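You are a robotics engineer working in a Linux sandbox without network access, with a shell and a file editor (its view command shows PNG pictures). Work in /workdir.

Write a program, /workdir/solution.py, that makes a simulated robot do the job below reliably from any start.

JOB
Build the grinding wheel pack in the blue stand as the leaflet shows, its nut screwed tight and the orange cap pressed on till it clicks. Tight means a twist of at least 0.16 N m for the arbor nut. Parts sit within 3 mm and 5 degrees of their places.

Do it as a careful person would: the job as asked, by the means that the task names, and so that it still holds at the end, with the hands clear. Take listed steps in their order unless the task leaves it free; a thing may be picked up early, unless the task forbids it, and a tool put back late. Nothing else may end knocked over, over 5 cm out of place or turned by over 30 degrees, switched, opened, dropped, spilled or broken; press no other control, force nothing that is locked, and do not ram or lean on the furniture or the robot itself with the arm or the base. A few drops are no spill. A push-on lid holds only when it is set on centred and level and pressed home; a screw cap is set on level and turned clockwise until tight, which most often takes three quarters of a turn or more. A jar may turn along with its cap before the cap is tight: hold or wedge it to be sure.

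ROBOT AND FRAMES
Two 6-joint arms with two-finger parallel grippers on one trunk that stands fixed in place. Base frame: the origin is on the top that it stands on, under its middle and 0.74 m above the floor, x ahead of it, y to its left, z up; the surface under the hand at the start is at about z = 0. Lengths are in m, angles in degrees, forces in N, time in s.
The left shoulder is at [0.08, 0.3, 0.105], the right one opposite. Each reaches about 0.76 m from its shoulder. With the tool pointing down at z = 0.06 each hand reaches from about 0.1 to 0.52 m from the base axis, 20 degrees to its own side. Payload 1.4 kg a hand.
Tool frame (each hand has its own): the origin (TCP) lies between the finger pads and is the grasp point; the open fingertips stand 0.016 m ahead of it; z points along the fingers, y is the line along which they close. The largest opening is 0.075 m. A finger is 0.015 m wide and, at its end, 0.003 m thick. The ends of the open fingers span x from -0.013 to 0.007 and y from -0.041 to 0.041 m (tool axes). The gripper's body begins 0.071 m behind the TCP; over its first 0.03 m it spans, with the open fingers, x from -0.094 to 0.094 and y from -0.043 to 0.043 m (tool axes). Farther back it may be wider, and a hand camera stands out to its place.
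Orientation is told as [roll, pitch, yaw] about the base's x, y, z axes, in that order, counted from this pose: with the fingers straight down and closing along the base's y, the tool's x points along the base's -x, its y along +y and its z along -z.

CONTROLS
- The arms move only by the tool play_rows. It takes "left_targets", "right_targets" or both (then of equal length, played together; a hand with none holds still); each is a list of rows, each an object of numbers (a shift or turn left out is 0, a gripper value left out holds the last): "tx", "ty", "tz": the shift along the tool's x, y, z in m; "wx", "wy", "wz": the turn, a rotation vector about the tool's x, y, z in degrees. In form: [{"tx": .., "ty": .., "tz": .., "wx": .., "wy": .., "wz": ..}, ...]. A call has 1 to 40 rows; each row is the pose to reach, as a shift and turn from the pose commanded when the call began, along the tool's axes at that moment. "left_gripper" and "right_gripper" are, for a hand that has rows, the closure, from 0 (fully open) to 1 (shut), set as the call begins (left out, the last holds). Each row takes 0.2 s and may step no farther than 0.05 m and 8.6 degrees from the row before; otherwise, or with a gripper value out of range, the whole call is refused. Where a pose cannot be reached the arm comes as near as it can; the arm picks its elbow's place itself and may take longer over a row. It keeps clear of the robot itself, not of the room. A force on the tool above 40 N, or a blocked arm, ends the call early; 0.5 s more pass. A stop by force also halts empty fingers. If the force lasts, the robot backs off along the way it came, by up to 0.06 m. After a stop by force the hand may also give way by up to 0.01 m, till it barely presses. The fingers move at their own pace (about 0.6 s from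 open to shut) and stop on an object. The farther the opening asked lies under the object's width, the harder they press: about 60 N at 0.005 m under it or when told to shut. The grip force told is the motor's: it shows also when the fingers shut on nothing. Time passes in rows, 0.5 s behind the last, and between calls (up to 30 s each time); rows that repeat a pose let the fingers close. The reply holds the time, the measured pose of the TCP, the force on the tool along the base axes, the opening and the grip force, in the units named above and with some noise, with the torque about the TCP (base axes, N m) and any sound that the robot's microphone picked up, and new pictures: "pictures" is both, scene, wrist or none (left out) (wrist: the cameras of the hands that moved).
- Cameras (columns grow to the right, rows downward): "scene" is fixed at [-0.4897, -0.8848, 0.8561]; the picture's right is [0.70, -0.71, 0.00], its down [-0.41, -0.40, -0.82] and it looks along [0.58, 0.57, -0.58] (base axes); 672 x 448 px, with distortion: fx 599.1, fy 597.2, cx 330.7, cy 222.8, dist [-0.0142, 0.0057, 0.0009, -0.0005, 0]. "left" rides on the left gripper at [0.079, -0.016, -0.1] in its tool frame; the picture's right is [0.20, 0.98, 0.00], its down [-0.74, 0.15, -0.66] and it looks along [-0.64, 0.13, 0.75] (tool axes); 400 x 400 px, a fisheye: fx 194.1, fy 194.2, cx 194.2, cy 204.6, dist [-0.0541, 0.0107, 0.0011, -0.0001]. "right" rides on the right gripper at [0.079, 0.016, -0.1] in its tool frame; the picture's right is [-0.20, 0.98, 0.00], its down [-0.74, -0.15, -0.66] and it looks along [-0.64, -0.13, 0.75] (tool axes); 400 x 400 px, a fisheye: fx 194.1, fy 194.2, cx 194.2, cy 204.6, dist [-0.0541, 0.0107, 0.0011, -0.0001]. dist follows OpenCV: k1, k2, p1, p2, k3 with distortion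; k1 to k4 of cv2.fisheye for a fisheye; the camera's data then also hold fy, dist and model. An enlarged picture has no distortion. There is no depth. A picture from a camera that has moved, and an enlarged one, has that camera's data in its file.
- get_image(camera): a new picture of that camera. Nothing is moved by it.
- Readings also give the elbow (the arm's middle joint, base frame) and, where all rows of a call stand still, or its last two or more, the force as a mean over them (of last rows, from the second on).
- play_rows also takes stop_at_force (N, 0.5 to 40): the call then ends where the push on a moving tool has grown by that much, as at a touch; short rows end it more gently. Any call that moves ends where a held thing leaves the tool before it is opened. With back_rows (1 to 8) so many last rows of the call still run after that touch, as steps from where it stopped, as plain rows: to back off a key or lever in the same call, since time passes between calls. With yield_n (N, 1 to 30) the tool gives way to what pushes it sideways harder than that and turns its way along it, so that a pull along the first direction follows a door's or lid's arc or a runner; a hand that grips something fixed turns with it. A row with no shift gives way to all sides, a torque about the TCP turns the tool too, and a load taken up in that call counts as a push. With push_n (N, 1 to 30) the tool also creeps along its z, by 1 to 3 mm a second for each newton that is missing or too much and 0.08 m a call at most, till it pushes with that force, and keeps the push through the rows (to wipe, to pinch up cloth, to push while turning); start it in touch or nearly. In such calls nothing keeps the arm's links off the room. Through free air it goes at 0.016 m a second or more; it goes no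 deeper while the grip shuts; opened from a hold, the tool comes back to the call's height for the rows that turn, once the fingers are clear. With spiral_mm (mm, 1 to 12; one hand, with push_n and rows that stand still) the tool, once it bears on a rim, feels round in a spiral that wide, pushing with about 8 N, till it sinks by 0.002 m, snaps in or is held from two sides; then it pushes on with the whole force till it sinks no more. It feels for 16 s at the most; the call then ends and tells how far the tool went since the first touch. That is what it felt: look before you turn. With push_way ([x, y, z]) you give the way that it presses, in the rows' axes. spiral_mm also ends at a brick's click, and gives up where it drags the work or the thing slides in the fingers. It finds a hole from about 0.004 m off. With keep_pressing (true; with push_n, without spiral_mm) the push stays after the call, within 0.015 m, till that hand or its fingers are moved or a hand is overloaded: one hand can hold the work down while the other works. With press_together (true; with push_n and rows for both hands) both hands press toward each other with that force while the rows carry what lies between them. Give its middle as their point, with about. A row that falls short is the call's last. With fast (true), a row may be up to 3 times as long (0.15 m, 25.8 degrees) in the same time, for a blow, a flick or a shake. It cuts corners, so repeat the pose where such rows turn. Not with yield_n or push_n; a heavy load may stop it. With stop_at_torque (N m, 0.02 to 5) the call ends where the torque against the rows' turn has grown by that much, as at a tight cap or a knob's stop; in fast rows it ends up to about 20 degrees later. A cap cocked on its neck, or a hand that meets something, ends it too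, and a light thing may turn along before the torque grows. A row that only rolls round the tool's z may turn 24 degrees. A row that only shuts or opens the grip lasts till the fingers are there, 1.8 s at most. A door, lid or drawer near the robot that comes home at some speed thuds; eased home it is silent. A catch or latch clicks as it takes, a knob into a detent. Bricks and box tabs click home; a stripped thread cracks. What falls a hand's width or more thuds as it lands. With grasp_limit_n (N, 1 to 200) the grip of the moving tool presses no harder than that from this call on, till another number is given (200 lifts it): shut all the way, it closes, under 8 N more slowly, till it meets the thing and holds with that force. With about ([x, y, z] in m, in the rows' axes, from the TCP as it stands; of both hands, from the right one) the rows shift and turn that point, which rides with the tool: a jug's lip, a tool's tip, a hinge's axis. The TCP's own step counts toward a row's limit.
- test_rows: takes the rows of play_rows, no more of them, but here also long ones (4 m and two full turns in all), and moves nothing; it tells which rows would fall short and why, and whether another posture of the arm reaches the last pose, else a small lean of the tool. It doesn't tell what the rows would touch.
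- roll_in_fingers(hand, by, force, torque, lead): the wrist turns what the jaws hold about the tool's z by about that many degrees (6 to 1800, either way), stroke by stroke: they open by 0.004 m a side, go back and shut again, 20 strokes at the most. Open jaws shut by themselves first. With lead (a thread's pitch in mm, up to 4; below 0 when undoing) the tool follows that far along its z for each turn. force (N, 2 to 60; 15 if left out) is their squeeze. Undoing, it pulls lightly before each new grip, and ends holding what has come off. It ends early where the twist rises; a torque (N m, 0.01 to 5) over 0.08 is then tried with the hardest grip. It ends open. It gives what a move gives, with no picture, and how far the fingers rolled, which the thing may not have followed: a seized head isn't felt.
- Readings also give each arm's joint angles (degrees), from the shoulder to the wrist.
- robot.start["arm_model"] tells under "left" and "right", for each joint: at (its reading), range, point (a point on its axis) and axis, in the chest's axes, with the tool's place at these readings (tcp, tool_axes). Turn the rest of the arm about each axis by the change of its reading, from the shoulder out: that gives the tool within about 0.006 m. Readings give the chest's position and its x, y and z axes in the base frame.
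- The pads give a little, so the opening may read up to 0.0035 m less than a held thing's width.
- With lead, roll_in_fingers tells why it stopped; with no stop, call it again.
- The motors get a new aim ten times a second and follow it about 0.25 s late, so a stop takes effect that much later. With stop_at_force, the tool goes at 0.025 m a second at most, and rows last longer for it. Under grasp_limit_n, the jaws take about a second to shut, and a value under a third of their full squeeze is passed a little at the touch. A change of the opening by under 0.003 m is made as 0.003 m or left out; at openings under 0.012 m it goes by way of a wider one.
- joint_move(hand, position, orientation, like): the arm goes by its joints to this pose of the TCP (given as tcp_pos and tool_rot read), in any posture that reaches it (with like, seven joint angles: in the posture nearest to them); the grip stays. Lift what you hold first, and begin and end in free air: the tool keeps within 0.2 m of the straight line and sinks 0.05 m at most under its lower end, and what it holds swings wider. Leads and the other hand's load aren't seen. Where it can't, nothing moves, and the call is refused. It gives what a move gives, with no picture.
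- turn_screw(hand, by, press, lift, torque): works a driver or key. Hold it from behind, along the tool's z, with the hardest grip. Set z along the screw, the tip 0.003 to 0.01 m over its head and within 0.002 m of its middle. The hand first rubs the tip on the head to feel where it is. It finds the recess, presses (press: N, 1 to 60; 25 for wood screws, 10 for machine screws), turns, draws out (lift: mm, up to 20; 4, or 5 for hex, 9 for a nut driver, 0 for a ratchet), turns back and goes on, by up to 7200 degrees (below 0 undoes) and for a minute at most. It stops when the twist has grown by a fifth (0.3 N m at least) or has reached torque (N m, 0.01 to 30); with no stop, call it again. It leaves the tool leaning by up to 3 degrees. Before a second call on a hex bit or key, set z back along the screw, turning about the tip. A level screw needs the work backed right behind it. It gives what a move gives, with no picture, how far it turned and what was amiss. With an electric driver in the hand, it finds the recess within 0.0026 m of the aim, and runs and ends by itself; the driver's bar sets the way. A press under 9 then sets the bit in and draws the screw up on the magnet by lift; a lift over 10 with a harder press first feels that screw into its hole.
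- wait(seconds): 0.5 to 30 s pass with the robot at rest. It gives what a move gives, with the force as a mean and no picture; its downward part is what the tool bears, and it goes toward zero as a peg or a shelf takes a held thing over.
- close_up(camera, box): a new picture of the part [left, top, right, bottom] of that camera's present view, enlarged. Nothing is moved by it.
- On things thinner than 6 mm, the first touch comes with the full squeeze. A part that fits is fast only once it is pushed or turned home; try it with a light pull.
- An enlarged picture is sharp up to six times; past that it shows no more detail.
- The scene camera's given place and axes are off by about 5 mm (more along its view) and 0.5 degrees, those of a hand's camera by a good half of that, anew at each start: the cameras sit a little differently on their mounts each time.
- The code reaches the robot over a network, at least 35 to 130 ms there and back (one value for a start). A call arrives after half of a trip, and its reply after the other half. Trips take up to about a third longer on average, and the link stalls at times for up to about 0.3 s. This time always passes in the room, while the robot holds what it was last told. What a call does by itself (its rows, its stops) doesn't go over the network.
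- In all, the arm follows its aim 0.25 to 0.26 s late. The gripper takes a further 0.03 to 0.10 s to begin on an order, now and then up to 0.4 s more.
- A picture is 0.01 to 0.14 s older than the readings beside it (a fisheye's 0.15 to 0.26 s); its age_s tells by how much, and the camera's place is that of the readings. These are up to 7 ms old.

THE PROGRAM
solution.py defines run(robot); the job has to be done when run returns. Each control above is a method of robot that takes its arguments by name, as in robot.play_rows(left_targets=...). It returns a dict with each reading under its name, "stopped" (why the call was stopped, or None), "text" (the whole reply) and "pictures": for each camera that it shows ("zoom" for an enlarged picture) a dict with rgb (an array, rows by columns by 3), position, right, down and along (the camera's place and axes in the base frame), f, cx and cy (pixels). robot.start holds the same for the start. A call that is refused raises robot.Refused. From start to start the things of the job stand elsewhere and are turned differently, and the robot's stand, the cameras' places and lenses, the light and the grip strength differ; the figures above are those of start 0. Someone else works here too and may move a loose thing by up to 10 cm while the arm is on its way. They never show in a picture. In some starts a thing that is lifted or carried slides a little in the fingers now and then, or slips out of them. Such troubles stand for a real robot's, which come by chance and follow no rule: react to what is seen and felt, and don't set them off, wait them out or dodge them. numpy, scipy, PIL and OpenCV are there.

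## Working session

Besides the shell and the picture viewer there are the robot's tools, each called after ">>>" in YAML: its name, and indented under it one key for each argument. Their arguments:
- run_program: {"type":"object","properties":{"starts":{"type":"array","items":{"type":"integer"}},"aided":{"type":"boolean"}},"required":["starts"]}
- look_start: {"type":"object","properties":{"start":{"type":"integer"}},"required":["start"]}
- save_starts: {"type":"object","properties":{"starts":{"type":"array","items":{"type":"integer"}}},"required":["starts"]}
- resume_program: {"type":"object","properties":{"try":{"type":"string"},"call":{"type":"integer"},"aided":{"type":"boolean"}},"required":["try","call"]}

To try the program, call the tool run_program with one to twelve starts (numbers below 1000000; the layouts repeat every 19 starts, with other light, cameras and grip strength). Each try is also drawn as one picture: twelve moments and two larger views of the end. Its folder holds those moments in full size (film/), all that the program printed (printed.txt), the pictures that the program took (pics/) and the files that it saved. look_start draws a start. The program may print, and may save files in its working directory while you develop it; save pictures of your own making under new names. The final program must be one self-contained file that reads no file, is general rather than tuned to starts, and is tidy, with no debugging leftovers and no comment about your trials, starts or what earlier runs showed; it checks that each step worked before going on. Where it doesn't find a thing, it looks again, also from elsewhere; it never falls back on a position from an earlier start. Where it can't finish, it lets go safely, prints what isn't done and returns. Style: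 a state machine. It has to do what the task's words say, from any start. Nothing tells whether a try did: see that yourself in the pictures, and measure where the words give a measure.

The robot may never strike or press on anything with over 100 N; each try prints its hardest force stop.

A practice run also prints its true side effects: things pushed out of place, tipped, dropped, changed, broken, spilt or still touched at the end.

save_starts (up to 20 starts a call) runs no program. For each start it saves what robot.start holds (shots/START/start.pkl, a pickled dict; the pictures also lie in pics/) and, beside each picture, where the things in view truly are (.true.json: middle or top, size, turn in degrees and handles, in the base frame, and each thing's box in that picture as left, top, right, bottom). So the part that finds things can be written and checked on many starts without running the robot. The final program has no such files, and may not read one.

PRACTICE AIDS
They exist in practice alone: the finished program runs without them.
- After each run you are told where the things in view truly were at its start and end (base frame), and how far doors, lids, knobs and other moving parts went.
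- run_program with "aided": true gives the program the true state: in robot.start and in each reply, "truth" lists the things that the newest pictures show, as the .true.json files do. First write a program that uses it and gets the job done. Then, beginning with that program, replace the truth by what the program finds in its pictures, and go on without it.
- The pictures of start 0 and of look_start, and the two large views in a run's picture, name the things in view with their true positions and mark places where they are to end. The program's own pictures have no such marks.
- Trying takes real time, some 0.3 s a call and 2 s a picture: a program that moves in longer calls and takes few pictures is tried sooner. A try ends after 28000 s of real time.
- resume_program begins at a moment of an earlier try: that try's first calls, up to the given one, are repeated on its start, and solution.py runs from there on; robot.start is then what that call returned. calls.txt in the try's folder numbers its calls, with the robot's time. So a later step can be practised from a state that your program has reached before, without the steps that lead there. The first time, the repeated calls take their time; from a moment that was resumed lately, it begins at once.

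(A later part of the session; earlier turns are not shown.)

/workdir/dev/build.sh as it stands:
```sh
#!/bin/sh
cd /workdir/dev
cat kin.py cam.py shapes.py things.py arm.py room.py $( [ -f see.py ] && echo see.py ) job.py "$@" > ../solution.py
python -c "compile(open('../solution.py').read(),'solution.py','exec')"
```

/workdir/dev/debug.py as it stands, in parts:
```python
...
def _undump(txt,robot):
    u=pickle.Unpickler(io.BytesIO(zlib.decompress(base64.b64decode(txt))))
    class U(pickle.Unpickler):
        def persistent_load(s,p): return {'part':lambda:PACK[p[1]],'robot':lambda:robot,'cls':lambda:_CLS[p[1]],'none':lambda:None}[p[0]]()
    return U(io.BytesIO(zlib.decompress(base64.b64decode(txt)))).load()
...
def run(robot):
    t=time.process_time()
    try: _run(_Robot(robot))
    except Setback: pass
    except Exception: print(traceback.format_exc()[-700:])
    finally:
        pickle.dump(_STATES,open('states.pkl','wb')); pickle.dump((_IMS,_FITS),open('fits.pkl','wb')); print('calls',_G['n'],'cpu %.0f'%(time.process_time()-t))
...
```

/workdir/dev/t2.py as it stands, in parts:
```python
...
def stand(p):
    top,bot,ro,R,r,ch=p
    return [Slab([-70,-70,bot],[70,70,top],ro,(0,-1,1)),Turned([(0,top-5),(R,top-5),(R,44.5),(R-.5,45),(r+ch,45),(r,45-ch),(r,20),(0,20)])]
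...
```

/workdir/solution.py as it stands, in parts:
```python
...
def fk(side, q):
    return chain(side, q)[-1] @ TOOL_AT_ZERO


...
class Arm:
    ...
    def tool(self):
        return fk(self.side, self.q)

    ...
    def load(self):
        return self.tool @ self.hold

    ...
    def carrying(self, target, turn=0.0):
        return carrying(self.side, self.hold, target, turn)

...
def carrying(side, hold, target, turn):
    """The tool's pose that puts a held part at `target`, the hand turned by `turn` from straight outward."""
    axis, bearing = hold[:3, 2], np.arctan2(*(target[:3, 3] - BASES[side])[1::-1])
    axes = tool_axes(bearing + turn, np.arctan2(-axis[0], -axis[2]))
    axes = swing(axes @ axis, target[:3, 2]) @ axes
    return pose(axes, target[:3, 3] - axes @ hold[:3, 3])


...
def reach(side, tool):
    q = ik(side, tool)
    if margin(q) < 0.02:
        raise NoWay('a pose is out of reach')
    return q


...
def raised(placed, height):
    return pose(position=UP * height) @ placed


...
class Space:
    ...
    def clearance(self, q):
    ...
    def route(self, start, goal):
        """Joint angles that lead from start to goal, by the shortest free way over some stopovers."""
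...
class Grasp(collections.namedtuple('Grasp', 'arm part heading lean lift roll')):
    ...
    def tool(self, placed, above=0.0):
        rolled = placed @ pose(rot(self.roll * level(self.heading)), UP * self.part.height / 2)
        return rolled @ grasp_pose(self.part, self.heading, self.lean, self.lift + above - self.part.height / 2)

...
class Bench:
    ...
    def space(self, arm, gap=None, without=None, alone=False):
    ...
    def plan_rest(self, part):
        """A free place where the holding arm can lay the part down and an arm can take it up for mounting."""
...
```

```bash
cd /workdir/dev; cat job.py | tail -n +421
```

```text
        if part in self.lying:
            return State.PICK
        self.vain_searches += 1
        self.trouble = f'the {part.name} was not found'
        return State.MAP if self.vain_searches < 4 else State.FINISH

    def pick(self):
        part = self.part
        if part not in self.lying:
            return State.SEARCH
        placed = self.resting(part, self.lying[part])
        upright = part is ARBOR and tilt(placed) < 0.06
        arm = self.come_to(part, placed, self.arms).arm
        placed = self.note(part, self.look_at(part, placed, spread([0.008, 0.008, 0.005], 0.01 if upright else 0.3)))
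        grasp = self.come_to(part, placed, [arm])
        self.tried.append(grasp)
        arm.settle(grasp.tool(placed, 0.004), 0.008, 0.008)
        placed = self.note(part, self.look_at(part, placed, spread(0.003, 0.01 if upright else 0.05)))
        arm.settle(grasp.tool(placed), 0.0015, 0.001, free=False)
        self.take(part)
        arm.part, arm.hold, self.catches = part, inverse(arm.tool) @ self.lying.pop(part), 0
        if part in (NUT, CAP) and self.is_over_stand(placed) and abs(placed[2, 3] - part.seat - 0.004) < 0.008:
            self.look_at_stand()
            self.height, self.turn = self.load_height, grasp.heading - arm.bearing(placed[:3, 3])
            return State.SCREW if part is NUT else State.PRESS
        lifted = grasp.tool(placed, 0.045 if part is ARBOR else 0.028)
        arm.glide(lifted, free=False)
        arm.settle(lifted, 0.012, 0.008, free=False)
        if self.is_over_stand(placed):
            self.back_off()
        with contextlib.suppress(Lost):
            self.look_at_load(0.3 if grasp.roll else 0.08)
        return State.ALIGN

    def pass_on(self):
        """Lay the held part down where it can be taken up in a better way."""
        arm, part = self.arm, self.arm.part
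        spot, turn = self.plan_rest(part)
        self.travel(arm.carrying(raised(spot, 0.025), turn))
        with contextlib.suppress(Lost):
            self.look_at_load()
        arm.glide(arm.carrying(raised(spot, -0.002), turn), 0.004, free=False)
        self.let_go()
        self.note(part, spot)
        self.tried = []
        self.back_off()
        return State.PICK

    def align(self):
        arm, part = self.arm, self.part
        if self.catches >= len(AIMS) or not self.can_mount(self.space(arm, alone=True), part, arm.hold, 0.0):
            return State.PASS_ON
        self.travel(arm.carrying(raised(self.entry(part), 0.006)))
        arm.glide(arm.carrying(self.entry(part)))
        before = arm.load
        try:
            self.look_at_load()
        except Lost:
            return State.PASS_ON if self.holds(part) else State.RECOVER
        if np.linalg.norm(difference(unspun(arm.load), unspun(before)) / ([0.005] * 3 + [0.1] * 3)) > 1:
            return State.ALIGN
        self.look_at_stand()
        return {ARBOR: State.INSERT, NUT: State.THREAD, CAP: State.PRESS}.get(part, State.SLIDE)

    def insert(self):
        self.hover(SOCKET_TOP + 0.005)
        self.lower(ARBOR.seat + 0.001, ARBOR.seat + 0.01)
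        self.let_go()
        return State.CHECK

    def slide(self):
        hold, seat = self.arm.hold, self.part.seat
        palm_on_tip = ARBOR_TIP - (0.071 + hold[2, 3]) / -hold[2, 2]
        self.hover(ARBOR_TIP + 0.004)
        self.lower(max(seat + 0.001, palm_on_tip + 0.012), max(seat + 0.012, SHAFT_TOP - 0.003))
        self.let_go()
        return State.CHECK

    def thread(self):
        self.height, self.turn = ARBOR_TIP + HOVER, 0.0
        self.twist(self.stroke()[0])
        self.look_at_load()
        self.look_at_stand()
        self.hover(ARBOR_TIP + 0.004, self.turn)
        self.lower(THREAD_START, THREAD_START + 0.006, self.turn)
        self.height = THREAD_START
        return State.SCREW

    def screw(self):
        """Run the nut down, stroke by stroke, until two strokes in a row go harder than the free ones."""
        first, last = self.stroke()
        turns_to_go = (self.height - NUT.seat) / THREAD_PITCH
        felt = []
        while len(felt) * (first - last) < 2 * np.pi * (1.2 * turns_to_go + 1.5):
            if self.turn < first:
                self.regrip_nut(first)
            self.height = max(NUT.seat, self.height - THREAD_PITCH * (first - last) / (2 * np.pi))
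            felt.append(self.twist(last, push=10))
            self.twist(last)
            if len(felt) > 2 and min(felt[-2:]) > np.percentile(felt, 25) + 0.06:
                break
        return State.TIGHTEN

    def tighten(self):
        """Turn the nut while pushing the arbor into its socket, whose friction holds it until the nut is tight."""
        self.arm.grip(open_gap(NUT))
        self.twist(0.3)
        idle, felt = self.twist(-0.3), []
        for push in (27, 31):
            self.regrip_nut(0.3)
            self.twist(0.3, push / 2)
            felt.append(self.twist(-0.3, push) - idle)
            self.twist(-0.3)
        self.is_fast = max(felt) > 0.8 * TIGHT
        self.let_go()
        return State.CHECK

    def press(self):
        arm = self.arm
        if self.load_height > ARBOR_TIP + 0.002:
            self.hover(ARBOR_TIP + 0.004)
        for push in (0, 6, 12, 18, 24, 30):
            arm.glide(self.on_axis(self.load_height if push else CAP.seat), 0.002, push=-UP * push, free=False)
            self.is_fast = any(sound in arm.reply['text'] for sound in ('snap', 'click'))
            if self.is_fast:
                break
        arm.glide(self.on_axis(self.load_height), free=False)
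        if not self.is_fast:
            raise Setback('the cap did not click')
        self.let_go()
        return State.CHECK

    def check(self):
        """Draw the empty hand back and see whether the part sits where it belongs."""
        part = self.part
        self.back_off()
        self.look_at_stand()
        self.last_seen[part] = self.stand
        placed = self.note(part, self.look_on_arbor(part))
        seen = inverse(self.axis) @ placed
        if seen[2, 3] > part.seat + SEAT_PLAY or tilt(seen) > 0.08:
            raise Setback(f'the {part.name} does not sit right')
        if part in (NUT, CAP) and not self.is_fast:
            raise Setback(f'the {part.name} is not fast')
        del self.lying[part]
        self.mounted.append(part)
        self.tried, self.is_fast = [], False
        return State.PICK if self.left else State.FINISH

    def recover(self):
        """Get the hand clear after a setback, and find the step to go on with."""
        arm, part = self.arm, self.part
        if self.stand is None:
            return State.CALIBRATE
        at_stand = arm.part is not None and self.is_over_stand(arm.load)
        self.catches += self.failed in (State.INSERT, State.SLIDE, State.THREAD, State.PRESS)
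        if arm.part and (not self.holds(part) or at_stand and self.failed in (State.SCREW, State.TIGHTEN)):
            self.last_seen[part] = arm.load
            if not at_stand and arm.load[2, 3] < 0.05:
                self.note(part, self.resting(part, on_table(arm.load)))
            arm.part = None
        if not arm.part and arm.gap < open_gap(part) - 0.004:
            arm.grip(open_gap(part))
        self.back_off()
        if arm.part or at_stand:
            return State.ALIGN if arm.part else State.CHECK
        if isinstance(self.trouble, (Lost, NoWay)):
            self.lying.pop(part, None)
        return State.MAP if isinstance(self.trouble, NoWay) else State.PICK

    def finish(self):
        for step in (self.back_off, self.pass_on) if self.arm.part else ():
            with contextlib.suppress(Setback):
                step()
        with contextlib.suppress(Setback):
            self.park()
        if self.left:
            print(f'Not done ({self.trouble}):', ', '.join(part.name for part in self.left))
        else:
            print('The wheel pack is built.')

    def work(self, state):
        visits = collections.Counter()
        while state is not State.FINISH and visits[state, self.part] < PATIENCE:
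            visits[state, self.part] += 1
            try:
                state = getattr(self, state.name.lower())()
            except Setback as setback:
                self.failed, self.trouble, state = state, setback, State.RECOVER
        self.finish()


def run(robot):
    Job(robot).work(State.RISE)
```

```bash
cd /workdir/dev; cat room.py things.py kin.py
```

```text
# ---------------------------------------------------------------- keeping clear of things

Block = collections.namedtuple('Block', 'placed half is_round')


def cuboid(placed, low, high):
    low, high = np.array(low), np.array(high)
    return Block(placed @ pose(position=(low + high) / 2), (high - low) / 2, False)


def column(placed, radius, low, high):
    return cuboid(placed, [-radius, -radius, low], [radius, radius, high])._replace(is_round=True)


def gap_to(block, point):
    return float(np.linalg.norm(np.maximum(np.abs(apply(inverse(block.placed), point)) - block.half, 0)))


def top(block):
    return block.placed[2, 3] + np.abs(block.placed[2, :3]) @ block.half


def raised(placed, height):
    return pose(position=UP * height) @ placed


def ball_row(start, end, radius, count):
    return np.column_stack([np.linspace(start, end, count), np.full(count, radius)])


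def hand_balls(side, gap):
    """Balls (x, y, z, radius) that cover the hand, the more loosely the farther they are from the fingertips."""
    balls = [ball_row([85, 20 if side == 'right' else -20, -112], [10, 0, -120], 21, 4),
             ball_row([-44, 0, -125], [-44, 0, -170], 44, 2)]
    balls += [ball_row([-84, y, z], [0, y, z], 14, 5) for y in (-33, -11, 11, 33) for z in (-83, -100)]
    for z, thick, radius in ((16, 3, 0), (12, 3.5, 0.5), (6, 4.5, 1.5), (-2, 6, 3), (-12, 8, 4), (-25, 13, 5), (-40, 19, 5), (-58, 26, 5)):
        for y in np.outer([1, -1], 500 * gap + np.array([radius, thick])).ravel():
            balls.append(ball_row([7, y, z], [z - 20, y, z], radius, min(6, 2 + (16 - z) // 4)))
    return np.concatenate(balls) / 1000


def load_balls(part, hold):
    if part is ARBOR:
        balls = ball_row(UP * 0.018, UP * 0.14, 0.02, 7)
    else:
        rim = level(np.arange(8) * np.pi / 4) * (part.radius - part.height / 3) + UP * part.height / 2
        balls = np.column_stack([rim, np.full(8, part.height / 2)])
    return move_balls(hold, balls)


def move_balls(placed, balls):
    return np.column_stack([apply(placed, balls[:, :3]), balls[:, 3]])


LINK_BALLS = [ball_row([0.02, 0, 0.25], [0.02, 0, 0.369], 0.05, 3), ball_row([0.06, 0, 0.42], [0.265, 0, 0.429], 0.047, 6),
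              ball_row([0.31, 0, 0.36], [0.34, 0, 0.355], 0.042, 2)]
SURROUNDINGS = [cuboid(np.eye(4), [-1, -2, -1], [2, 2, 0]), column(np.eye(4), 0.048, 0, 0.1),
                column(pose(rot([0, -0.31, 0]), UP * 0.08), 0.028, 0, 0.7)]
SURROUNDINGS += [column(pose(position=base), 0.055, 0, 0.123) for base in BASES.values()]
SURROUNDINGS += [cuboid(pose(position=base), [-0.06, -0.092, 0], [0.036, 0.092, 0.05]) for base in BASES.values()]


class Space:
    """The free space of one arm among these blocks."""

    def __init__(self, side, blocks, hand):
        self.side, self.hand = side, hand
        self.into = np.array([inverse(block.placed)[:3] for block in blocks])
        self.half = np.array([block.half for block in blocks])[:, :, None]
        self.is_round = np.array([block.is_round for block in blocks])

    def clearance(self, q):
        if margin(q) < 0.05:
            return -1.0
        frames = chain(self.side, q)
        hand = move_balls(frames[-1] @ TOOL_AT_ZERO, self.hand)
        shoulder, elbow = apply(frames[1], JOINT_POINTS[1:3])
        upper, away = elbow - shoulder, hand[:, :3] - shoulder
        away -= np.outer(np.clip(away @ upper / (upper @ upper), 0, 1), upper)
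        off_own_arm = (np.linalg.norm(away, axis=1) - hand[:, 3]).min() - 0.042
        return min(off_own_arm, self.distance(np.concatenate([hand, *map(move_balls, frames[1:], LINK_BALLS)])))

    def distance(self, balls):
        local = np.abs(self.into[:, :, :3] @ balls[:, :3].T + self.into[:, :, 3:])
        local[self.is_round, 0] = np.hypot(local[self.is_round, 0], local[self.is_round, 1])
        local[self.is_round, 1] = 0.0
        beyond = local - self.half
        outside = np.maximum(beyond, 0)
        distance = np.sqrt((outside * outside).sum(1)) + np.minimum(beyond.max(1), 0)
        return float((distance.min(0) - balls[:, 3]).min())

    def room_at(self, tool):
        return self.clearance(ik(self.side, tool))

    def _stopovers(self, q):
        tool = fk(self.side, q)
        poses = [raised(tool, lift) for lift in (0.03, 0.08, 0.14)]
        poses.append(pose(tool_axes(q[0], 0.55), [*tool[:2, 3], 0.23]))
        poses += [pose(tool_axes(q[0], 0.5), BASES[self.side] + level(q[0]) * out + UP * height)
                  for out, height in ((0.22, 0.14), (0.25, 0.25), (0.35, 0.26))]
        scattered = [near for near in np.random.default_rng(0).normal(q, 0.3, (100, 6)) if 0.08 < fk(self.side, near)[2, 3] < 0.3]
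        return [way for way in [*(ik(self.side, tool) for tool in poses), *scattered] if self.clearance(way) > 0.012]

    def route(self, start, goal):
        """Joint angles that lead from start to goal, by the shortest free way over some stopovers."""
        ends = [(fk(self.side, q)[:3, 3], self.clearance(q) - 0.002) for q in (start, goal)]

        def is_free(first, last):
            for q in joint_line(self.side, first, last, 0.012, 0.1):
                tcp = fk(self.side, q)[:3, 3]
                if self.clearance(q) < min(0.02, *(room + 0.1 * np.linalg.norm(tcp - end) for end, room in ends)):
                    return False
            return True

        if is_free(start, goal):
            return joint_line(self.side, start, goal, 0.03, 0.09)
        nodes = np.array([start, goal, *(way for q in (start, goal, (start + goal) / 2) for way in self._stopovers(q))])
        lengths = np.linalg.norm((nodes[:, None] - nodes) * [1, 1, 1, 0.5, 0.3, 0.2], axis=2) + 0.1
        queue, reached = [(0.0, 0.0, [0])], set()
        while queue:
            _, gone, way = heapq.heappop(queue)
            if way[-1] in reached or len(way) > 1 and not is_free(*nodes[way[-2:]]):
                continue
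            if way[-1] == 1:
                return [q for a, b in zip(way, way[1:]) for q in joint_line(self.side, nodes[a], nodes[b], 0.03, 0.09)]
            reached.add(way[-1])
            for node, length in enumerate(gone + lengths[way[-1]]):
                heapq.heappush(queue, (length + lengths[node, 1], length, way + [node]))
        raise NoWay('there is no free way')


def grasp_pose(part, heading, lean, lift=0.0):
    """The tool's pose in the frame of a part that it holds with the fingers' lowest corner just short of the axis."""
    axes = tool_axes(heading, lean)
    corner = axes @ [0.007, 0.0, 0.016]
    return pose(axes, UP * (part.pinch + lift) - level(heading) * np.interp(lean, [0, 0.7], [0.005, 0.001]) - corner)


def board_blocks(placed):
    pegs = [column(placed @ pose(position=peg), 0.01, -0.01, 0.005) for peg in PEGS]
    return [cuboid(placed, [-0.0875, -0.13, -0.01], [0.0875, 0.13, BOARD_TOP]), *pegs]


def holder_block(board, arbor):
    return cuboid(pose(board[:3, :3], arbor[:3, 3] * [1, 1, 0]), [-0.03, -0.03, 0], [0.03, 0.03, 0.029])


def leaflet_blocks(placed):
    """`placed` is the middle of the leaflet's front foot."""
    return [cuboid(placed, [0, -0.21, -0.01], [0.19, 0.21, 0.015]), cuboid(unspun(placed), [0.26, -2, -1], [1, 2, 1]),
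            cuboid(placed @ pose(rot([0, np.arctan(0.5), 0])), [0, -0.21, 0], [0.03, 0.21, 0.3])]


def part_blocks(part, placed):
    if part is ARBOR:
        return [column(placed, part.radius, 0, 0.04), column(placed, SHAFT_RADIUS, 0, part.height)]
    return [column(placed, part.radius, 0, part.height)]


def stand_blocks(placed, mounted):
    blocks = [cuboid(placed, [-0.07, -0.07, 0], [0.07, 0.07, 0.02]), column(placed, 0.03, 0, SOCKET_TOP)]
    blocks += [cuboid(unspun(placed), [-1, side - 0.4, -1], [1, side + 0.4, 1]) for side in (-1, 1)]
    return blocks + [column(placed, block.half[0], 0, top(block)) for part in mounted
                     for block in part_blocks(part, raised(placed, part.seat))]


# ---------------------------------------------------------------- the things of the job

def ring(inner, outer, low, high):
    return [(inner, low), (outer, low), (outer, high), (inner, high)]


class Part:
    """A piece of the pack. Its origin is the middle of its underside; measures are given in mm.

    `seat` is its height in the finished pack, `pinch` how high up its side the fingertips hold it.
    """

    def __init__(self, name, radius, height, seat, pinch, hue, *sections, weight=0.3, lean=30):
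        self.name, self.hue, self.sections, self.weight, self.lean = name, hue, sections, weight, lean
        self.radius, self.height, self.seat, self.pinch = np.array([radius, height, seat, pinch]) / 1000
        self.solids = self.lifted(0.0)

    def lifted(self, lift):
        return [Turned(*section, lift=lift) for section in self.sections]

    def outline(self, spare):
        rim = level(np.arange(8) * np.pi / 4) * (self.radius + spare)
        return np.concatenate([rim - UP * spare / 2, rim + UP * (self.height + spare / 2)])


RED, BLUE, YELLOW, GOLD = (2, -1, -1), (-1, -1, 2), (1, 1, -2), (1, 0.3, -1.3)
GREEN, PURPLE, ORANGE, SLATE, DARK = (-1.5, 2, -0.5), (1, -2, 1), (1, 0, -1), (0, -1, 1), (-1, -1, -1)
WHITE = (1, 1, 1)
ARBOR = Part('arbor', 20, 156, 25, 95, None,
             ([(0, 0), (13, 0), (14.8, 2), (14.8, 20), (20, 20), (20, 39.7), (9.9, 39.7), (9.9, 130.5),
               (7.9, 133), (7.9, 154), (6, 156), (0, 156)],), weight=4.7)
NUT = Part('arbor nut', 20, 12, 159, 3, None, (ring(8.3, 19.8, 0.5, 11.7), DARK), lean=24)
CAP = Part('orange cap', 13, 15, 173.5, 4, 26, ([(0, 0), (12.9, 0), (12.9, 13.2), (11.1, 15), (0, 15)], ORANGE), lean=10)
PACK = [
    ARBOR,
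    Part('first red spacer', 16, 10, 65, 2, 2, (ring(10.1, 16.1, 0.5, 9.5), RED), lean=38),
    Part('gold flat wheel', 29, 10, 75, 2, 41, (ring(20.1, 29, 0.3, 9.7), GOLD), (ring(10.3, 20.1, 0.3, 9.7),), lean=36),
    Part('blue spacer', 16, 15, 85, 4, 228, (ring(10.1, 16.1, 0.5, 14.5), BLUE)),
    Part('green bevel wheel', 28, 12, 100, 1, 130,
         ([(20.1, 0), (28, 0), (28, 5.8), (22.5, 12), (20.1, 12)], GREEN), (ring(10.4, 20.1, 0, 12),)),
    Part('second red spacer', 16, 10, 112, 2, 2, (ring(10.1, 16.1, 0.5, 9.5), RED)),
    Part('purple cup wheel', 29, 17, 122, 7, 282,
         ([(22.4, 6), (24.8, 6), (29, 14.1), (29, 17), (22.2, 17)], PURPLE), (ring(10.5, 22.4, 0, 6),)),
    Part('yellow spacer', 16, 22, 128, 13, 53, (ring(10.1, 16.1, 0.5, 21.5), YELLOW)),
    Part('brass washer', 19, 8, 150, 1.5, 40, (ring(10.4, 18.8, 0.3, 7.7), GOLD)),
    NUT,
    CAP,
]
STAND = [Hull(box_corners([-67, -67, 6.5], [67, 67, 17]), SLATE, 3),
         Turned([(0, 20), (30, 20), (30, 44.8), (15.1, 44.8), (15.1, 24), (0, 24)], SLATE)]
PACK_COVER = [Turned(ring(0, 36, 45, 190))]
STAND_CORNERS = box_corners([-0.085, -0.085, 0], [0.085, 0.085, 0.03])
SOCKET_TOP, SHAFT_TOP, ARBOR_TIP, SHAFT_RADIUS, BOARD_TOP = 0.045, 0.155, 0.181, 0.01, 0.008
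BOARD = [Hull(box_corners([-86.5, -129, 1], [86.5, 129, 7]), WHITE, 1)]
LEAFLET = [Hull([(x + z / 2, y, z) for x, y, z in box_corners([0, -210, 0], [3, 210, 265])], WHITE)]
STAND_HUE, DUSTER_HUE = 216, 46
PEGS = np.array([[x, y, 0.008] for x in (-0.043, 0.043) for y in (-0.085, 0.0, 0.085)])
FINGER = (np.array([(7, 0, 16), (7, 2.7, 16), (7, 7.7, -12), (7, 0, -12), (-4, 0, 16), (-15, 0, 4), (-26.3, 0, -12)]),
          np.array([(7, 7.7, -12), (7, 0, -12), (-26.3, 0, -12), (7, 26, -55), (7, 0, -55), (-56, 0, -55)]))
PALM = [Hull(box_corners([-100, -55, -200], [8, 55, -60]))]


def fingers(gap, rounding=0.0):
    return [Hull((piece + [0, 500 * gap, 0]) * [1, side, 1], DARK, rounding) for side in (1, -1) for piece in FINGER]
import collections
import contextlib
import enum
import heapq
import itertools

import cv2
import numpy as np
from scipy.optimize import least_squares
from scipy.spatial import ConvexHull
from scipy.spatial.transform import Rotation

UP = np.array([0.0, 0.0, 1.0])
TOOL_DOWN = np.diag([-1.0, 1.0, -1.0])


def unit(v):
    return v / np.linalg.norm(v, axis=-1, keepdims=True)


def level(heading):
    return np.stack([np.cos(heading), np.sin(heading), np.zeros_like(heading)], -1)


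def rot(vector):
    return cv2.Rodrigues(np.asarray(vector, float))[0]


def rotvec(matrix):
    return cv2.Rodrigues(np.ascontiguousarray(matrix))[0].ravel()


def pose(rotation=np.eye(3), position=(0.0, 0.0, 0.0)):
    matrix = np.eye(4)
    matrix[:3, :3], matrix[:3, 3] = rotation, position
    return matrix


def inverse(matrix):
    return pose(matrix[:3, :3].T, -matrix[:3, :3].T @ matrix[:3, 3])


def apply(matrix, points):
    return np.asarray(points) @ matrix[:3, :3].T + matrix[:3, 3]


def nudge(placed, change):
    """The pose shifted and turned about its own origin, along the axes that it is given in."""
    return pose(rot(change[3:]) @ placed[:3, :3], placed[:3, 3] + change[:3])


def difference(placed, base):
    return np.concatenate([placed[:3, 3] - base[:3, 3], rotvec(placed[:3, :3] @ base[:3, :3].T)])


def swing(source, target):
    """The least turn that takes one unit vector to another."""
    across = np.cross(source, target) + [1e-9, 0.0, 0.0]
    return rot(unit(across) * np.arctan2(np.linalg.norm(across), source @ target))


def unspun(placed):
    return pose(swing(UP, placed[:3, 2]), placed[:3, 3])


def on_table(placed):
    return pose(rot(UP * rotvec(placed[:3, :3])[2]), placed[:3, 3] * [1, 1, 0])


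def tool_axes(heading, lean):
    """Fingers down, leaning by `lean` toward `heading`, closing level and across it (radians)."""
    return rot(UP * heading) @ rot([0.0, -lean, 0.0]) @ TOOL_DOWN


JOINT_POINTS = np.array([[0, 0, .0641], [.02, 0, .105], [.02, 0, .369], [.265, 0, .429], [.265, 0, .355], [.265, 0, .355]])
JOINT_AXES = np.array([[0, 0, 1], [0, 1, 0], [0, 1, 0], [0, 1, 0], [-1, 0, 0], [0, 0, -1]], float)
JOINT_ZERO = np.radians([0, 0, 90, 90, 90, 0])
# The elbow's range stops short of the stretched arm, where the joints answer too keenly to the tool's pose.
JOINT_LOW = np.radians([-148, -53, 38, -88, 2, -118]) - JOINT_ZERO
JOINT_HIGH = np.radians([148, 118, 175, 88, 178, 118]) - JOINT_ZERO
TOOL_AT_ZERO = pose(TOOL_DOWN, [.221, 0, .1887])
BASES = {'left': np.array([.06, .3, 0]), 'right': np.array([.06, -.3, 0])}


def chain(side, q):
    frame, frames = pose(position=BASES[side]), []
    for point, axis, angle in zip(JOINT_POINTS, JOINT_AXES, q):
        turn = rot(axis * angle)
        frame = frame @ pose(turn, point - turn @ point)
        frames.append(frame)
    return frames


def fk(side, q):
    return chain(side, q)[-1] @ TOOL_AT_ZERO


def jacobian(side, q):
    frames = chain(side, q)
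    tcp = (frames[-1] @ TOOL_AT_ZERO)[:3, 3]
    axes = np.array([frame[:3, :3] @ axis for frame, axis in zip(frames, JOINT_AXES)])
    points = np.array([apply(frame, point) for frame, point in zip(frames, JOINT_POINTS)])
    return np.vstack([np.cross(axes, tcp - points).T, axes.T])


def own_weight(q):
    """The torques (N m) that the arm's weight puts on its joints."""
    upper, fore, pitch = np.cumsum(q[1:4])
    hand = 0.8 * np.cos(q[4]) + 1.17
    wrist = -hand * np.sin(pitch)
    elbow = wrist + 5.36 * np.cos(fore) + 1.52 * np.sin(fore)
    return np.array([0.0, elbow + 8.97 * np.sin(upper), elbow, wrist, -0.8 * np.cos(pitch) * np.sin(q[4]), 0.0])


def ik(side, tool):
    wrist = apply(tool, [-.044, 0, -.1663]) - BASES[side]
    q1 = np.arctan2(wrist[1], wrist[0])
    axes = rot(UP * -q1) @ tool[:3, :3]
    z = axes[:, 2]
    pitch = np.arctan2(-z[0], -z[2])
    q5 = -np.arcsin(np.clip(z[1], -1, 1))
    rest = rot([q5, 0, 0]) @ rot([0, -pitch, 0]) @ axes @ TOOL_DOWN
    q6 = -np.arctan2(rest[1, 0], rest[0, 0])
    ahead = np.hypot(wrist[0], wrist[1]) + .074 * np.sin(pitch) - .02
    above = wrist[2] + .074 * np.cos(pitch) - .105
    upper, fore, span = .264, np.hypot(.245, .06), np.hypot(ahead, above)
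    if span >= upper + fore or span < .02:
        return None
    q2 = np.arctan2(ahead, above) - np.arccos((upper ** 2 + span ** 2 - fore ** 2) / (2 * upper * span))
    q3 = np.arccos((span ** 2 - upper ** 2 - fore ** 2) / (2 * upper * fore)) - np.arctan2(.245, .06)
    return np.array([q1, q2, q3, pitch - q2 - q3, q5, q6])


def margin(q):
    return -1.0 if q is None else float(np.min(np.minimum(q - JOINT_LOW, JOINT_HIGH - q)))


def read_pose(reply, side):
    return pose(Rotation.from_euler('xyz', reply[side + '_tool_rot'], degrees=True).as_matrix() @ TOOL_DOWN, reply[side + '_tcp_pos'])


def euler(tool):
    return [float(v) for v in Rotation.from_matrix(tool[:3, :3] @ TOOL_DOWN).as_euler('xyz', degrees=True)]
```

```bash
cd /workdir; grep -n "" runs/040_start44/log.txt | awk -F'[][ ]' '{c=$2+0; if (c>=194 && c<=224) print}' | cut -c1-420; ls runs/040_start44; cat dev/debug.py; cat dev/t44.py
```

```text
326:[195 351s]     move r 11 miss [-1.  -0.4 -0.3 -0.2  0.1 -0.2] lead [ 0.7  1.   0.8 -1.5 -1.2  0.6] F [-0.8 -1.9  3. ] T [-0.01, 0.1, 0.1] z 59.1
327:[196 351s]   fit#123 blue spacer m 0.81 at [ 150.5 -281.8    6.7] tilt 15.9 moved [-1.4  6.1  0.8 -0.   0.7 -0.2] | vs truth [-4.5  3.2  1.9] tilt 17
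328:[196 351s]     colour blue spacer 0.93
329:[196 351s]   note blue spacer [ 150.5 -281.8    6.7]
330:[196 351s]   grasp right turn -30 lean -36 lift 0.004 -0.12
331:[198 357s]     move r 3 miss [-0.9 -0.2  0.   0.2  0.3 -0.1] lead [ 1.   0.7 -1.   1.2  1.1  0.9] F [-3.6 -1.4 -1.4] T [0.08, -0.15, 0.02] z 60.3
332:[199 360s]     move r 5 miss [-1.6  0.2  0.3  0.1  0.3 -0.1] lead [-0.3  0.9  0.7 -1.7  1.2 -0.7] F [-0.3  1.1  3.6] T [0.11, 0.12, -0.11] z 29.6
333:[200 360s]   fit#124 blue spacer m 0.80 at [ 151.  -283.1    6.8] tilt 16.2 moved [ 0.5 -1.3  0.1 -0.1 -0.3  0.1] | vs truth [-4.1  1.9  2. ] tilt 17
334:[200 360s]     colour blue spacer 0.94
335:[200 360s]   note blue spacer [ 151.  -283.1    6.8]
336:[201 361s]     move r 1 miss [-3.1  0.9  1.8  0.2  0.8 -0.1] lead [-0.3  0.9  0.7 -2.5  1.4 -0.8] F [0.3 3.  5.1] T [-0.04, 0.04, 0.0] z 27.4
337:[202 362s]     move r 1 miss [-3.   0.4  1.4  0.3  0.6  0.2] lead [-0.3  1.1  0.1 -3.1  1.5 -0.5] F [-0.4  3.4  5.3] T [0.05, 0.03, -0.06] z 27.1
338:[203 364s]     move r 1 miss [-2.3  0.4  1.5  0.3  0.8  0.2] lead [-0.3  0.8 -0.9 -3.9  1.6  1.1] F [-3.6  2.1  2.3] T [0.09, 0.01, 0.08] z 27.1
339:[204 365s]     move r 1 miss [-0.5  0.1  1.1  0.1  0.   0.1] lead [-0.1 -0.8  0.3 -4.2  1.7  1.2] F [ 3.7 -0.2  0.8] T [0.11, 0.12, 0.04] z 26.8
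340:[205 367s]     move r 1 miss [-0.4  0.3  1.   0.1 -0.   0.1] lead [-0.   1.1  0.8 -4.5  1.8  1.3] F [-0.1 -0.9  8.7] T [0.24, -0.12, 0.04] z 26.6
341:[206 368s]     grip (0.0,) gap 29.9 58.2
342:[207 370s]     move r 4 miss [-0.1  0.3 -0.1 -0.1  0.   0.4] lead [ 0.4 -1.  -1.   1.3  0.8  0.7] F [ 1.  -2.2 -3.4] T [0.06, -0.14, 0.05] z 52.5
343:[208 370s]   fit#125 blue spacer m 0.87 at [ 144.8 -281.2   32.8] tilt 17.3 moved [ 0.8 -0.6 -0.4 -0.8 -1.5  0. ] | vs truth [-4.2  2.8  2. ] tilt 18
344:[208 370s]     colour blue spacer 0.94
345:[208 370s] == align blue spacer
346:[208 370s] == pass_on blue spacer
347:[209 374s]    TEXT play_rows ['stops so far: 1, the hardest at 52 N', 'stopped in row 11 (right hand): the force on the tool passed its limit at 52 N (the readings are from after the stop); the commanded pose is now the measured one']
348:[210 374s]    TEXT joint_move ['stops so far: 1, the hardest at 52 N']
349:[210 374s] !! SETBACK it found no way there; nothing moved
350:[210 374s] == recover blue spacer
351:[210 374s] == align blue spacer
352:[210 374s] == pass_on blue spacer
353:[211 381s]    TEXT play_rows ['stops so far: 2, the hardest at 53 N', 'stopped in row 30 (right hand): the force on the tool passed its limit at 53 N (the readings are from after the stop); the commanded pose is now the measured one']
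354:[212 382s]    TEXT joint_move ['stops so far: 2, the hardest at 53 N']
355:[212 382s] !! SETBACK it found no way there; nothing moved
356:[212 382s] == recover blue spacer
357:[212 382s] == align blue spacer
358:[212 382s] == pass_on blue spacer
359:[213 386s]    TEXT play_rows ['stops so far: 3, the hardest at 53 N', 'stopped in row 14 (right hand): the force on the tool passed its limit at 51 N (the readings are from after the stop); the commanded pose is now the measured one']
360:[214 387s]    TEXT joint_move ['stops so far: 3, the hardest at 53 N']
361:[214 387s] !! SETBACK it found no way there; nothing moved
362:[214 387s] == recover blue spacer
363:[214 387s] == align blue spacer
364:[214 387s] == pass_on blue spacer
365:[215 390s]    TEXT play_rows ['stops so far: 4, the hardest at 53 N', 'stopped in row 13 (right hand): the force on the tool passed its limit at 48 N (the readings are from after the stop); the commanded pose is now the measured one']
366:[216 391s]    TEXT joint_move ['stops so far: 4, the hardest at 53 N']
367:[216 391s] !! SETBACK it found no way there; nothing moved
368:[216 391s] == recover blue spacer
369:[216 391s] == align blue spacer
370:[216 391s] == pass_on blue spacer
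371:[217 394s]    TEXT play_rows ['stops so far: 5, the hardest at 53 N', 'stopped in row 12 (right hand): the force on the tool passed its limit at 48 N (the readings are from after the stop); the commanded pose is now the measured one']
372:[218 395s]    TEXT joint_move ['stops so far: 5, the hardest at 53 N']
373:[218 395s] !! SETBACK it found no way there; nothing moved
374:[218 395s] == recover blue spacer
375:[218 395s] == align blue spacer
376:[218 395s] == pass_on blue spacer
377:[219 398s]    TEXT play_rows ['stops so far: 6, the hardest at 53 N', 'stopped in row 11 (right hand): the force on the tool passed its limit at 48 N (the readings are from after the stop); the commanded pose is now the measured one']
378:[220 399s]    TEXT joint_move ['stops so far: 6, the hardest at 53 N']
379:[220 399s] !! SETBACK it found no way there; nothing moved
380:[220 399s] == recover blue spacer
381:[220 399s] == align blue spacer
382:[220 399s] == pass_on blue spacer
383:[221 403s]    TEXT play_rows ['stops so far: 7, the hardest at 53 N', 'stopped in row 13 (right hand): the force on the tool passed its limit at 40 N (the readings are from after the stop); the commanded pose is now the measured one']
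384:[222 404s]    TEXT joint_move ['stops so far: 7, the hardest at 53 N']
385:[223 405s]    TEXT joint_move ['stops so far: 7, the hardest at 53 N']
386:[223 405s] !! SETBACK stopped in row 13 (right hand): the force on the tool passed its limit at 40 N (the readings are from after the stop); the commanded pose is now the measured one
387:[223 405s] == recover blue spacer
388:[224 406s]    TEXT play_rows ['stops so far: 7, the hardest at 53 N']
389:[224 406s]     move r 3 miss [ -0.2 -19.2   2.2  -5.4   0.6  -0.4] lead [ 1.1  1.3 -0.8 -3.9 -2.4 -0.8] F [ 0.  -8.7  3.1] T [0.2, -0.59, -0.61] z 148.7
390:[224 406s] == align blue spacer
391:[224 406s] == pass_on blue spacer
calls.txt
film
film.png
fits.pkl
log.txt
pics
printed.txt
solution.py
states.pkl


# ===== DEBUG LAYER =====
import pickle, time, traceback, functools as _ft
np.set_printoptions(precision=1, suppress=True, linewidth=200)
_U=np.array([1e3]*3+[57.3]*3); _LOG=open('log.txt','w'); _IMS=[]; _FITS=[]; _G={'n':0,'truth':{},'t':0}
def _p(*a): print('[%d %.0fs]'%(_G['n'],_G['t']),*a,file=_LOG,flush=True)
class _Robot:
    def __init__(s,r): s.r=r; s.start=r.start; s.Refused=r.Refused; s._see(r.start)
    def _see(s,o):
        if o.get('truth'):
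            names={t['name'] for t in o['truth']}
            for n in names:
                new=[t for t in o['truth'] if t['name']==n]
                _G['truth'][n]=new+[t for t in _G['truth'].get(n,[]) if all(t['centre']!=u['centre'] for u in new)][:(2 if n=='red spacer' else 1)-len(new)]
    def __getattr__(s,name):
        def call(**k):
            o=getattr(s.r,name)(**k); _G['n']+=1; _G['t']=o.get('time_s',_G['t']); s._see(o)
            extra=[l for l in o['text'].split('\n') if l and not l.startswith(('left_','right_','chest','time_s','truth')) and 'joints allow' not in l and 'icture' not in l and 'every row is' not in l]
            if extra and name not in ('close_up','get_image'): _p('   TEXT',name,extra)
            if name=='wait': _p('   WAIT')
            if 'leant' in o['text']: print(_G['n'],extra[0][:60])
            return o
        return call
def _draw(view,solids,placed,label):
    img=(255*(view.rgb/255)**.7).astype('uint8')
    try:
        _,at,n,_,o=contour(view,solids,placed,7)
        for a,oo in zip(at,o): cv2.circle(img,tuple(int(v*16) for v in a),12,(255,0,255) if oo else (0,255,255),-1,cv2.LINE_AA,4)
    except Exception: pass
    img=cv2.resize(img,(400,400)); cv2.putText(img,label,(4,18),0,.55,(0,0,0),3); cv2.putText(img,label,(4,18),0,.55,(255,255,0),1)
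    return img
_TN={'arbor':'grinding arbor','orange cap':'thread cap','first red spacer':'red spacer','second red spacer':'red spacer'}
_locate=locate
def locate(view,solids,guess,doubt,*a,**k):
    f=_locate(view,solids,guess,doubt,*a,**k)
    part=[p for p in PACK if p.solids is solids]; name=part[0].name if part else 'stand' if solids[0] is STAND[0] else 'other'
    s=''
    if part and _G['truth'].get(_TN.get(name,name)):
        c=apply(f.placed,UP*part[0].height/2); t=min(_G['truth'][_TN.get(name,name)],key=lambda t:np.linalg.norm(t['centre']-c))
        s='| vs truth %s tilt %s'%((c-t['centre'])*1000,t['tilt'])
    _p('  fit#%d'%len(_IMS),name,'m %.2f'%f.match,'at',f.placed[:3,3]*1000,'tilt %.1f'%np.degrees(np.arccos(np.clip(f.placed[2,2],-1,1))),'moved',difference(f.placed,guess)*_U,s)
    _IMS.append(cv2.imencode('.jpg',_draw(view,solids,inverse(view.frame)@f.placed,'%d %s %.2f'%(len(_IMS),name,f.match))[...,::-1],[1,88])[1])
    _FITS.append(dict(name=name,n=getattr(view,'_n',0),frame=view.frame,guess=guess,doubt=doubt,fit=tuple(f),a=a))
    return f
_vi=View.__init__
def _vinit(s,p): _vi(s,p); s._n=_G['n']
View.__init__=_vinit
_follow=Arm.follow
def _fol(s,path,gap=None,**k):
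    _follow(s,path,gap,**k); r=s.reply
    _p('    move',s.side[0],len(path),'miss',difference(s.tool,fk(s.side,path[-1]))*_U,'lead',np.degrees(s.lead),'F',np.array(r.get(s.side+'_mean force',r[s.side+'_ft_force'])),'T',r[s.side+'_wrist_torque'],'z %.1f'%(s.tool[2,3]*1000))
Arm.follow=_fol
_grip=Arm.grip
def _gr(s,*a,**k): _grip(s,*a,**k); _p('    grip',a,'gap %.1f'%(s.gap*1000),s.reply[s.side+'_gripper_force'])
Arm.grip=_gr
import io, zlib, base64
_STATES={}
_CLS={c.__name__:c for c in list(globals().values()) if isinstance(c,type) and c.__module__==Job.__module__}
class _Pk(pickle.Pickler):
    def persistent_id(s,o):
        if isinstance(o,Part): return ('part',PACK.index(o))
        if isinstance(o,_Robot): return ('robot',0)
        if isinstance(o,type) and _CLS.get(o.__name__) is o: return ('cls',o.__name__)
        if isinstance(o,np.ndarray) and o.size>50000: return ('none',0)
def _dump(job):
    b=io.BytesIO(); _Pk(b).dump(job); return base64.b64encode(zlib.compress(b.getvalue())).decode()
def _undump(txt,robot):
    u=pickle.Unpickler(io.BytesIO(zlib.decompress(base64.b64decode(txt))))
    class U(pickle.Unpickler):
        def persistent_load(s,p): return {'part':lambda:PACK[p[1]],'robot':lambda:robot,'cls':lambda:_CLS[p[1]],'none':lambda:None}[p[0]]()
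    return U(io.BytesIO(zlib.decompress(base64.b64decode(txt)))).load()
def _wrap(name):
    f=getattr(Job,name)
    def g(s,*a,**k):
        _STATES[_G['n']]=(name,_dump(s))
        _G['job']=s; _p('==',name,s.part.name if len(s.mounted)<len(PACK) else '')
        try: return f(s,*a,**k)
        except Setback as e: _p('!! SETBACK',e); print('setback',_G['n'],name,s.part.name if len(s.mounted)<len(PACK) else '',':',str(e)[-75:][:50] if 'stopped' in str(e) else e); raise
    setattr(Job,name,g)
for _s in State:
    if hasattr(Job,_s.name.lower()): _wrap(_s.name.lower())
_pg=Bench.grasps
def _plan(s,*a,**k):
    for g in _pg(s,*a,**k):
        _p('  grasp',g.arm.side,'turn %.0f lean %.0f lift %s'%(np.degrees(g.heading-g.arm.bearing(a[1][:3,3])),np.degrees(g.lean),g.lift),g.roll); yield g
Bench.grasps=_plan
_run=run
def run(robot):
    t=time.process_time()
    try: _run(_Robot(robot))
    except Setback: pass
    except Exception: print(traceback.format_exc()[-700:])
    finally:
        pickle.dump(_STATES,open('states.pkl','wb')); pickle.dump((_IMS,_FITS),open('fits.pkl','wb')); print('calls',_G['n'],'cpu %.0f'%(time.process_time()-t))
_note=Bench.note
def _nt(s,part,placed): _p('  note',part.name,placed[:3,3]*1000); return _note(s,part,placed)
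Bench.note=_nt
def _tr(*names):
    T=_G['truth']; return ' | '.join('%s %s y%s t%s'%(n[-5:],T[n][0]['centre'],T[n][0]['yaw'],T[n][0]['tilt']) for n in names if n in T)
_twist=Bench.twist
def _tw(s,b,push=0.,**k):
    a=s.turn; t=_twist(s,b,push,**k); T=_G['truth']
    if a>b: _p('  twist push %s Tz %.2f z %.1f'%(push,t,s.load_height*1000),_tr('arbor nut','grinding arbor'),'rel %s'%((T['arbor nut'][0]['yaw']-T['grinding arbor'][0]['yaw'])%360) if 'arbor nut' in T else '')
    return t
Bench.twist=_tw
_cs=colour_share
def colour_share(v,part,pl):
    c=_cs(v,part,pl); _p('    colour',part.name,'%.2f'%c); return c
import subprocess,os,pickle
subprocess.run(['./build.sh','debug.py']); os.chdir('/tmp')
exec(open('/workdir/solution.py').read())
S=pickle.load(open('/workdir/runs/037_start28/states.pkl','rb'))
job=_undump(S[401][1],None); arm=job.arm; g=job.tried[-1]; pl=job.lying[NUT]
sp=job.space(arm,open_gap(NUT),NUT,alone=True); tall=Space(arm.side,[b for b in job.blocks(NUT) if top(b)>.09],sp.hand)
rim=apply(job.stand,level(np.linspace(0,6.28,72))*.029+UP*.139)
for t in [g.tool(pl,a) for a in (.034,.025,.015,.004,0)]+[arm.tool]:
    loc=apply(inverse(t),rim); k=loc[:,0].argmax()
    print(t[:3,3]*1000,'room %.1f'%(tall.room_at(t)*1000),'rim in tool',loc[k]*1000)
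print(job.stand[:3,3])
```

```bash
cd /workdir/dev; cat > t50.py <<'E'
import subprocess,os,pickle
subprocess.run(['./build.sh','debug.py']); os.chdir('/tmp')
exec(open('/workdir/solution.py').read())
S=pickle.load(open('/workdir/runs/040_start44/states.pkl','rb'))
print(S[208][0])
job=_undump(S[208][1],None); arm=job.arm
print('stand',job.stand[:3,3]*1000,'boards',[b[:3,3]*1000 for b in job.boards],'other tool',arm.other.tool[:3,3]*1000, np.degrees(arm.other.q))
spot,turn=job.plan_rest(arm.part); print(spot[:3,3]*1000,turn)
sp=job.space(arm)
path=sp.route(arm.q,reach(arm.side,arm.carrying(raised(spot,0.025),turn)))
print(np.degrees(arm.q))
for q in path:
    t=fk(arm.side,q); print(np.degrees(q),t[:3,3]*1000,'%.1f'%(sp.clearance(q)*1000))
E
python3 t50.py; sed -n 205,226p ../runs/040_start44/calls.txt | cut -c1-400
```

```text
pass_on
stand [ 243.1 -101.1   -0. ] boards [array([ 249.7, -374.5,   -0. ]), array([255.7, 132.6,  -0. ])] other tool [280.9 367.5 250.2] [ 17.  -18.8   2.4 -12.6   0.    0.2]
[120.   -1.1   0. ] -1.0471975511965976
[ -3.3  -8.6  46.7 -17.8  -4.   15.7]
[  2.   -4.3  42.1 -16.7  -5.7  17.3] [ 164.5 -267.    58.5] 26.2
[  7.2  -0.1  37.5 -15.5  -7.3  18.9] [ 178.2 -249.3   63.2] 32.9
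[ 12.5   4.2  32.9 -14.4  -9.   20.5] [ 189.6 -228.9   66.7] 39.0
[ 17.8   8.5  28.3 -13.3 -10.7  22.1] [ 198.2 -206.2   68.9] 35.9
[ 23.1  12.8  23.7 -12.1 -12.4  23.7] [ 203.5 -181.4   69.8] 17.3
[ 28.4  17.   19.1 -11.  -14.   25.2] [ 205.2 -155.    69.5] -7.3
[ 33.7  21.3  14.5  -9.8 -15.7  26.8] [ 202.9 -127.7   67.9] -25.1
[ 39.   25.6   9.9  -8.7 -17.4  28.4] [ 196.6 -100.    65.1] -22.1
[ 44.2  29.9   5.3  -7.6 -19.1  30. ] [186.  -72.5  61.1] -24.5
[ 49.5  34.1   0.6  -6.4 -20.7  31.6] [171.2 -45.8  56. ] -4.0
[ 54.8  38.4  -4.   -5.3 -22.4  33.2] [152.1 -20.7  49.8] 15.2
[ 60.1  42.7  -8.6  -4.2 -24.1  34.8] [129.1   2.3  42.6] -1000.0
205 366.7 s play_rows
206 368.5 s play_rows
207 370.5 s play_rows
208 370.6 s close_up
209 373.7 s play_rows
210 374.5 s joint_move
211 381.4 s play_rows
212 382.2 s joint_move
213 386.0 s play_rows
214 386.9 s joint_move
215 390.4 s play_rows
216 391.1 s joint_move
217 394.4 s play_rows
218 395.2 s joint_move
219 398.4 s play_rows
220 399.2 s joint_move
221 402.9 s play_rows
222 403.8 s joint_move
223 404.6 s joint_move
224 406.4 s play_rows
225 413.1 s play_rows
226 413.2 s close_up
```

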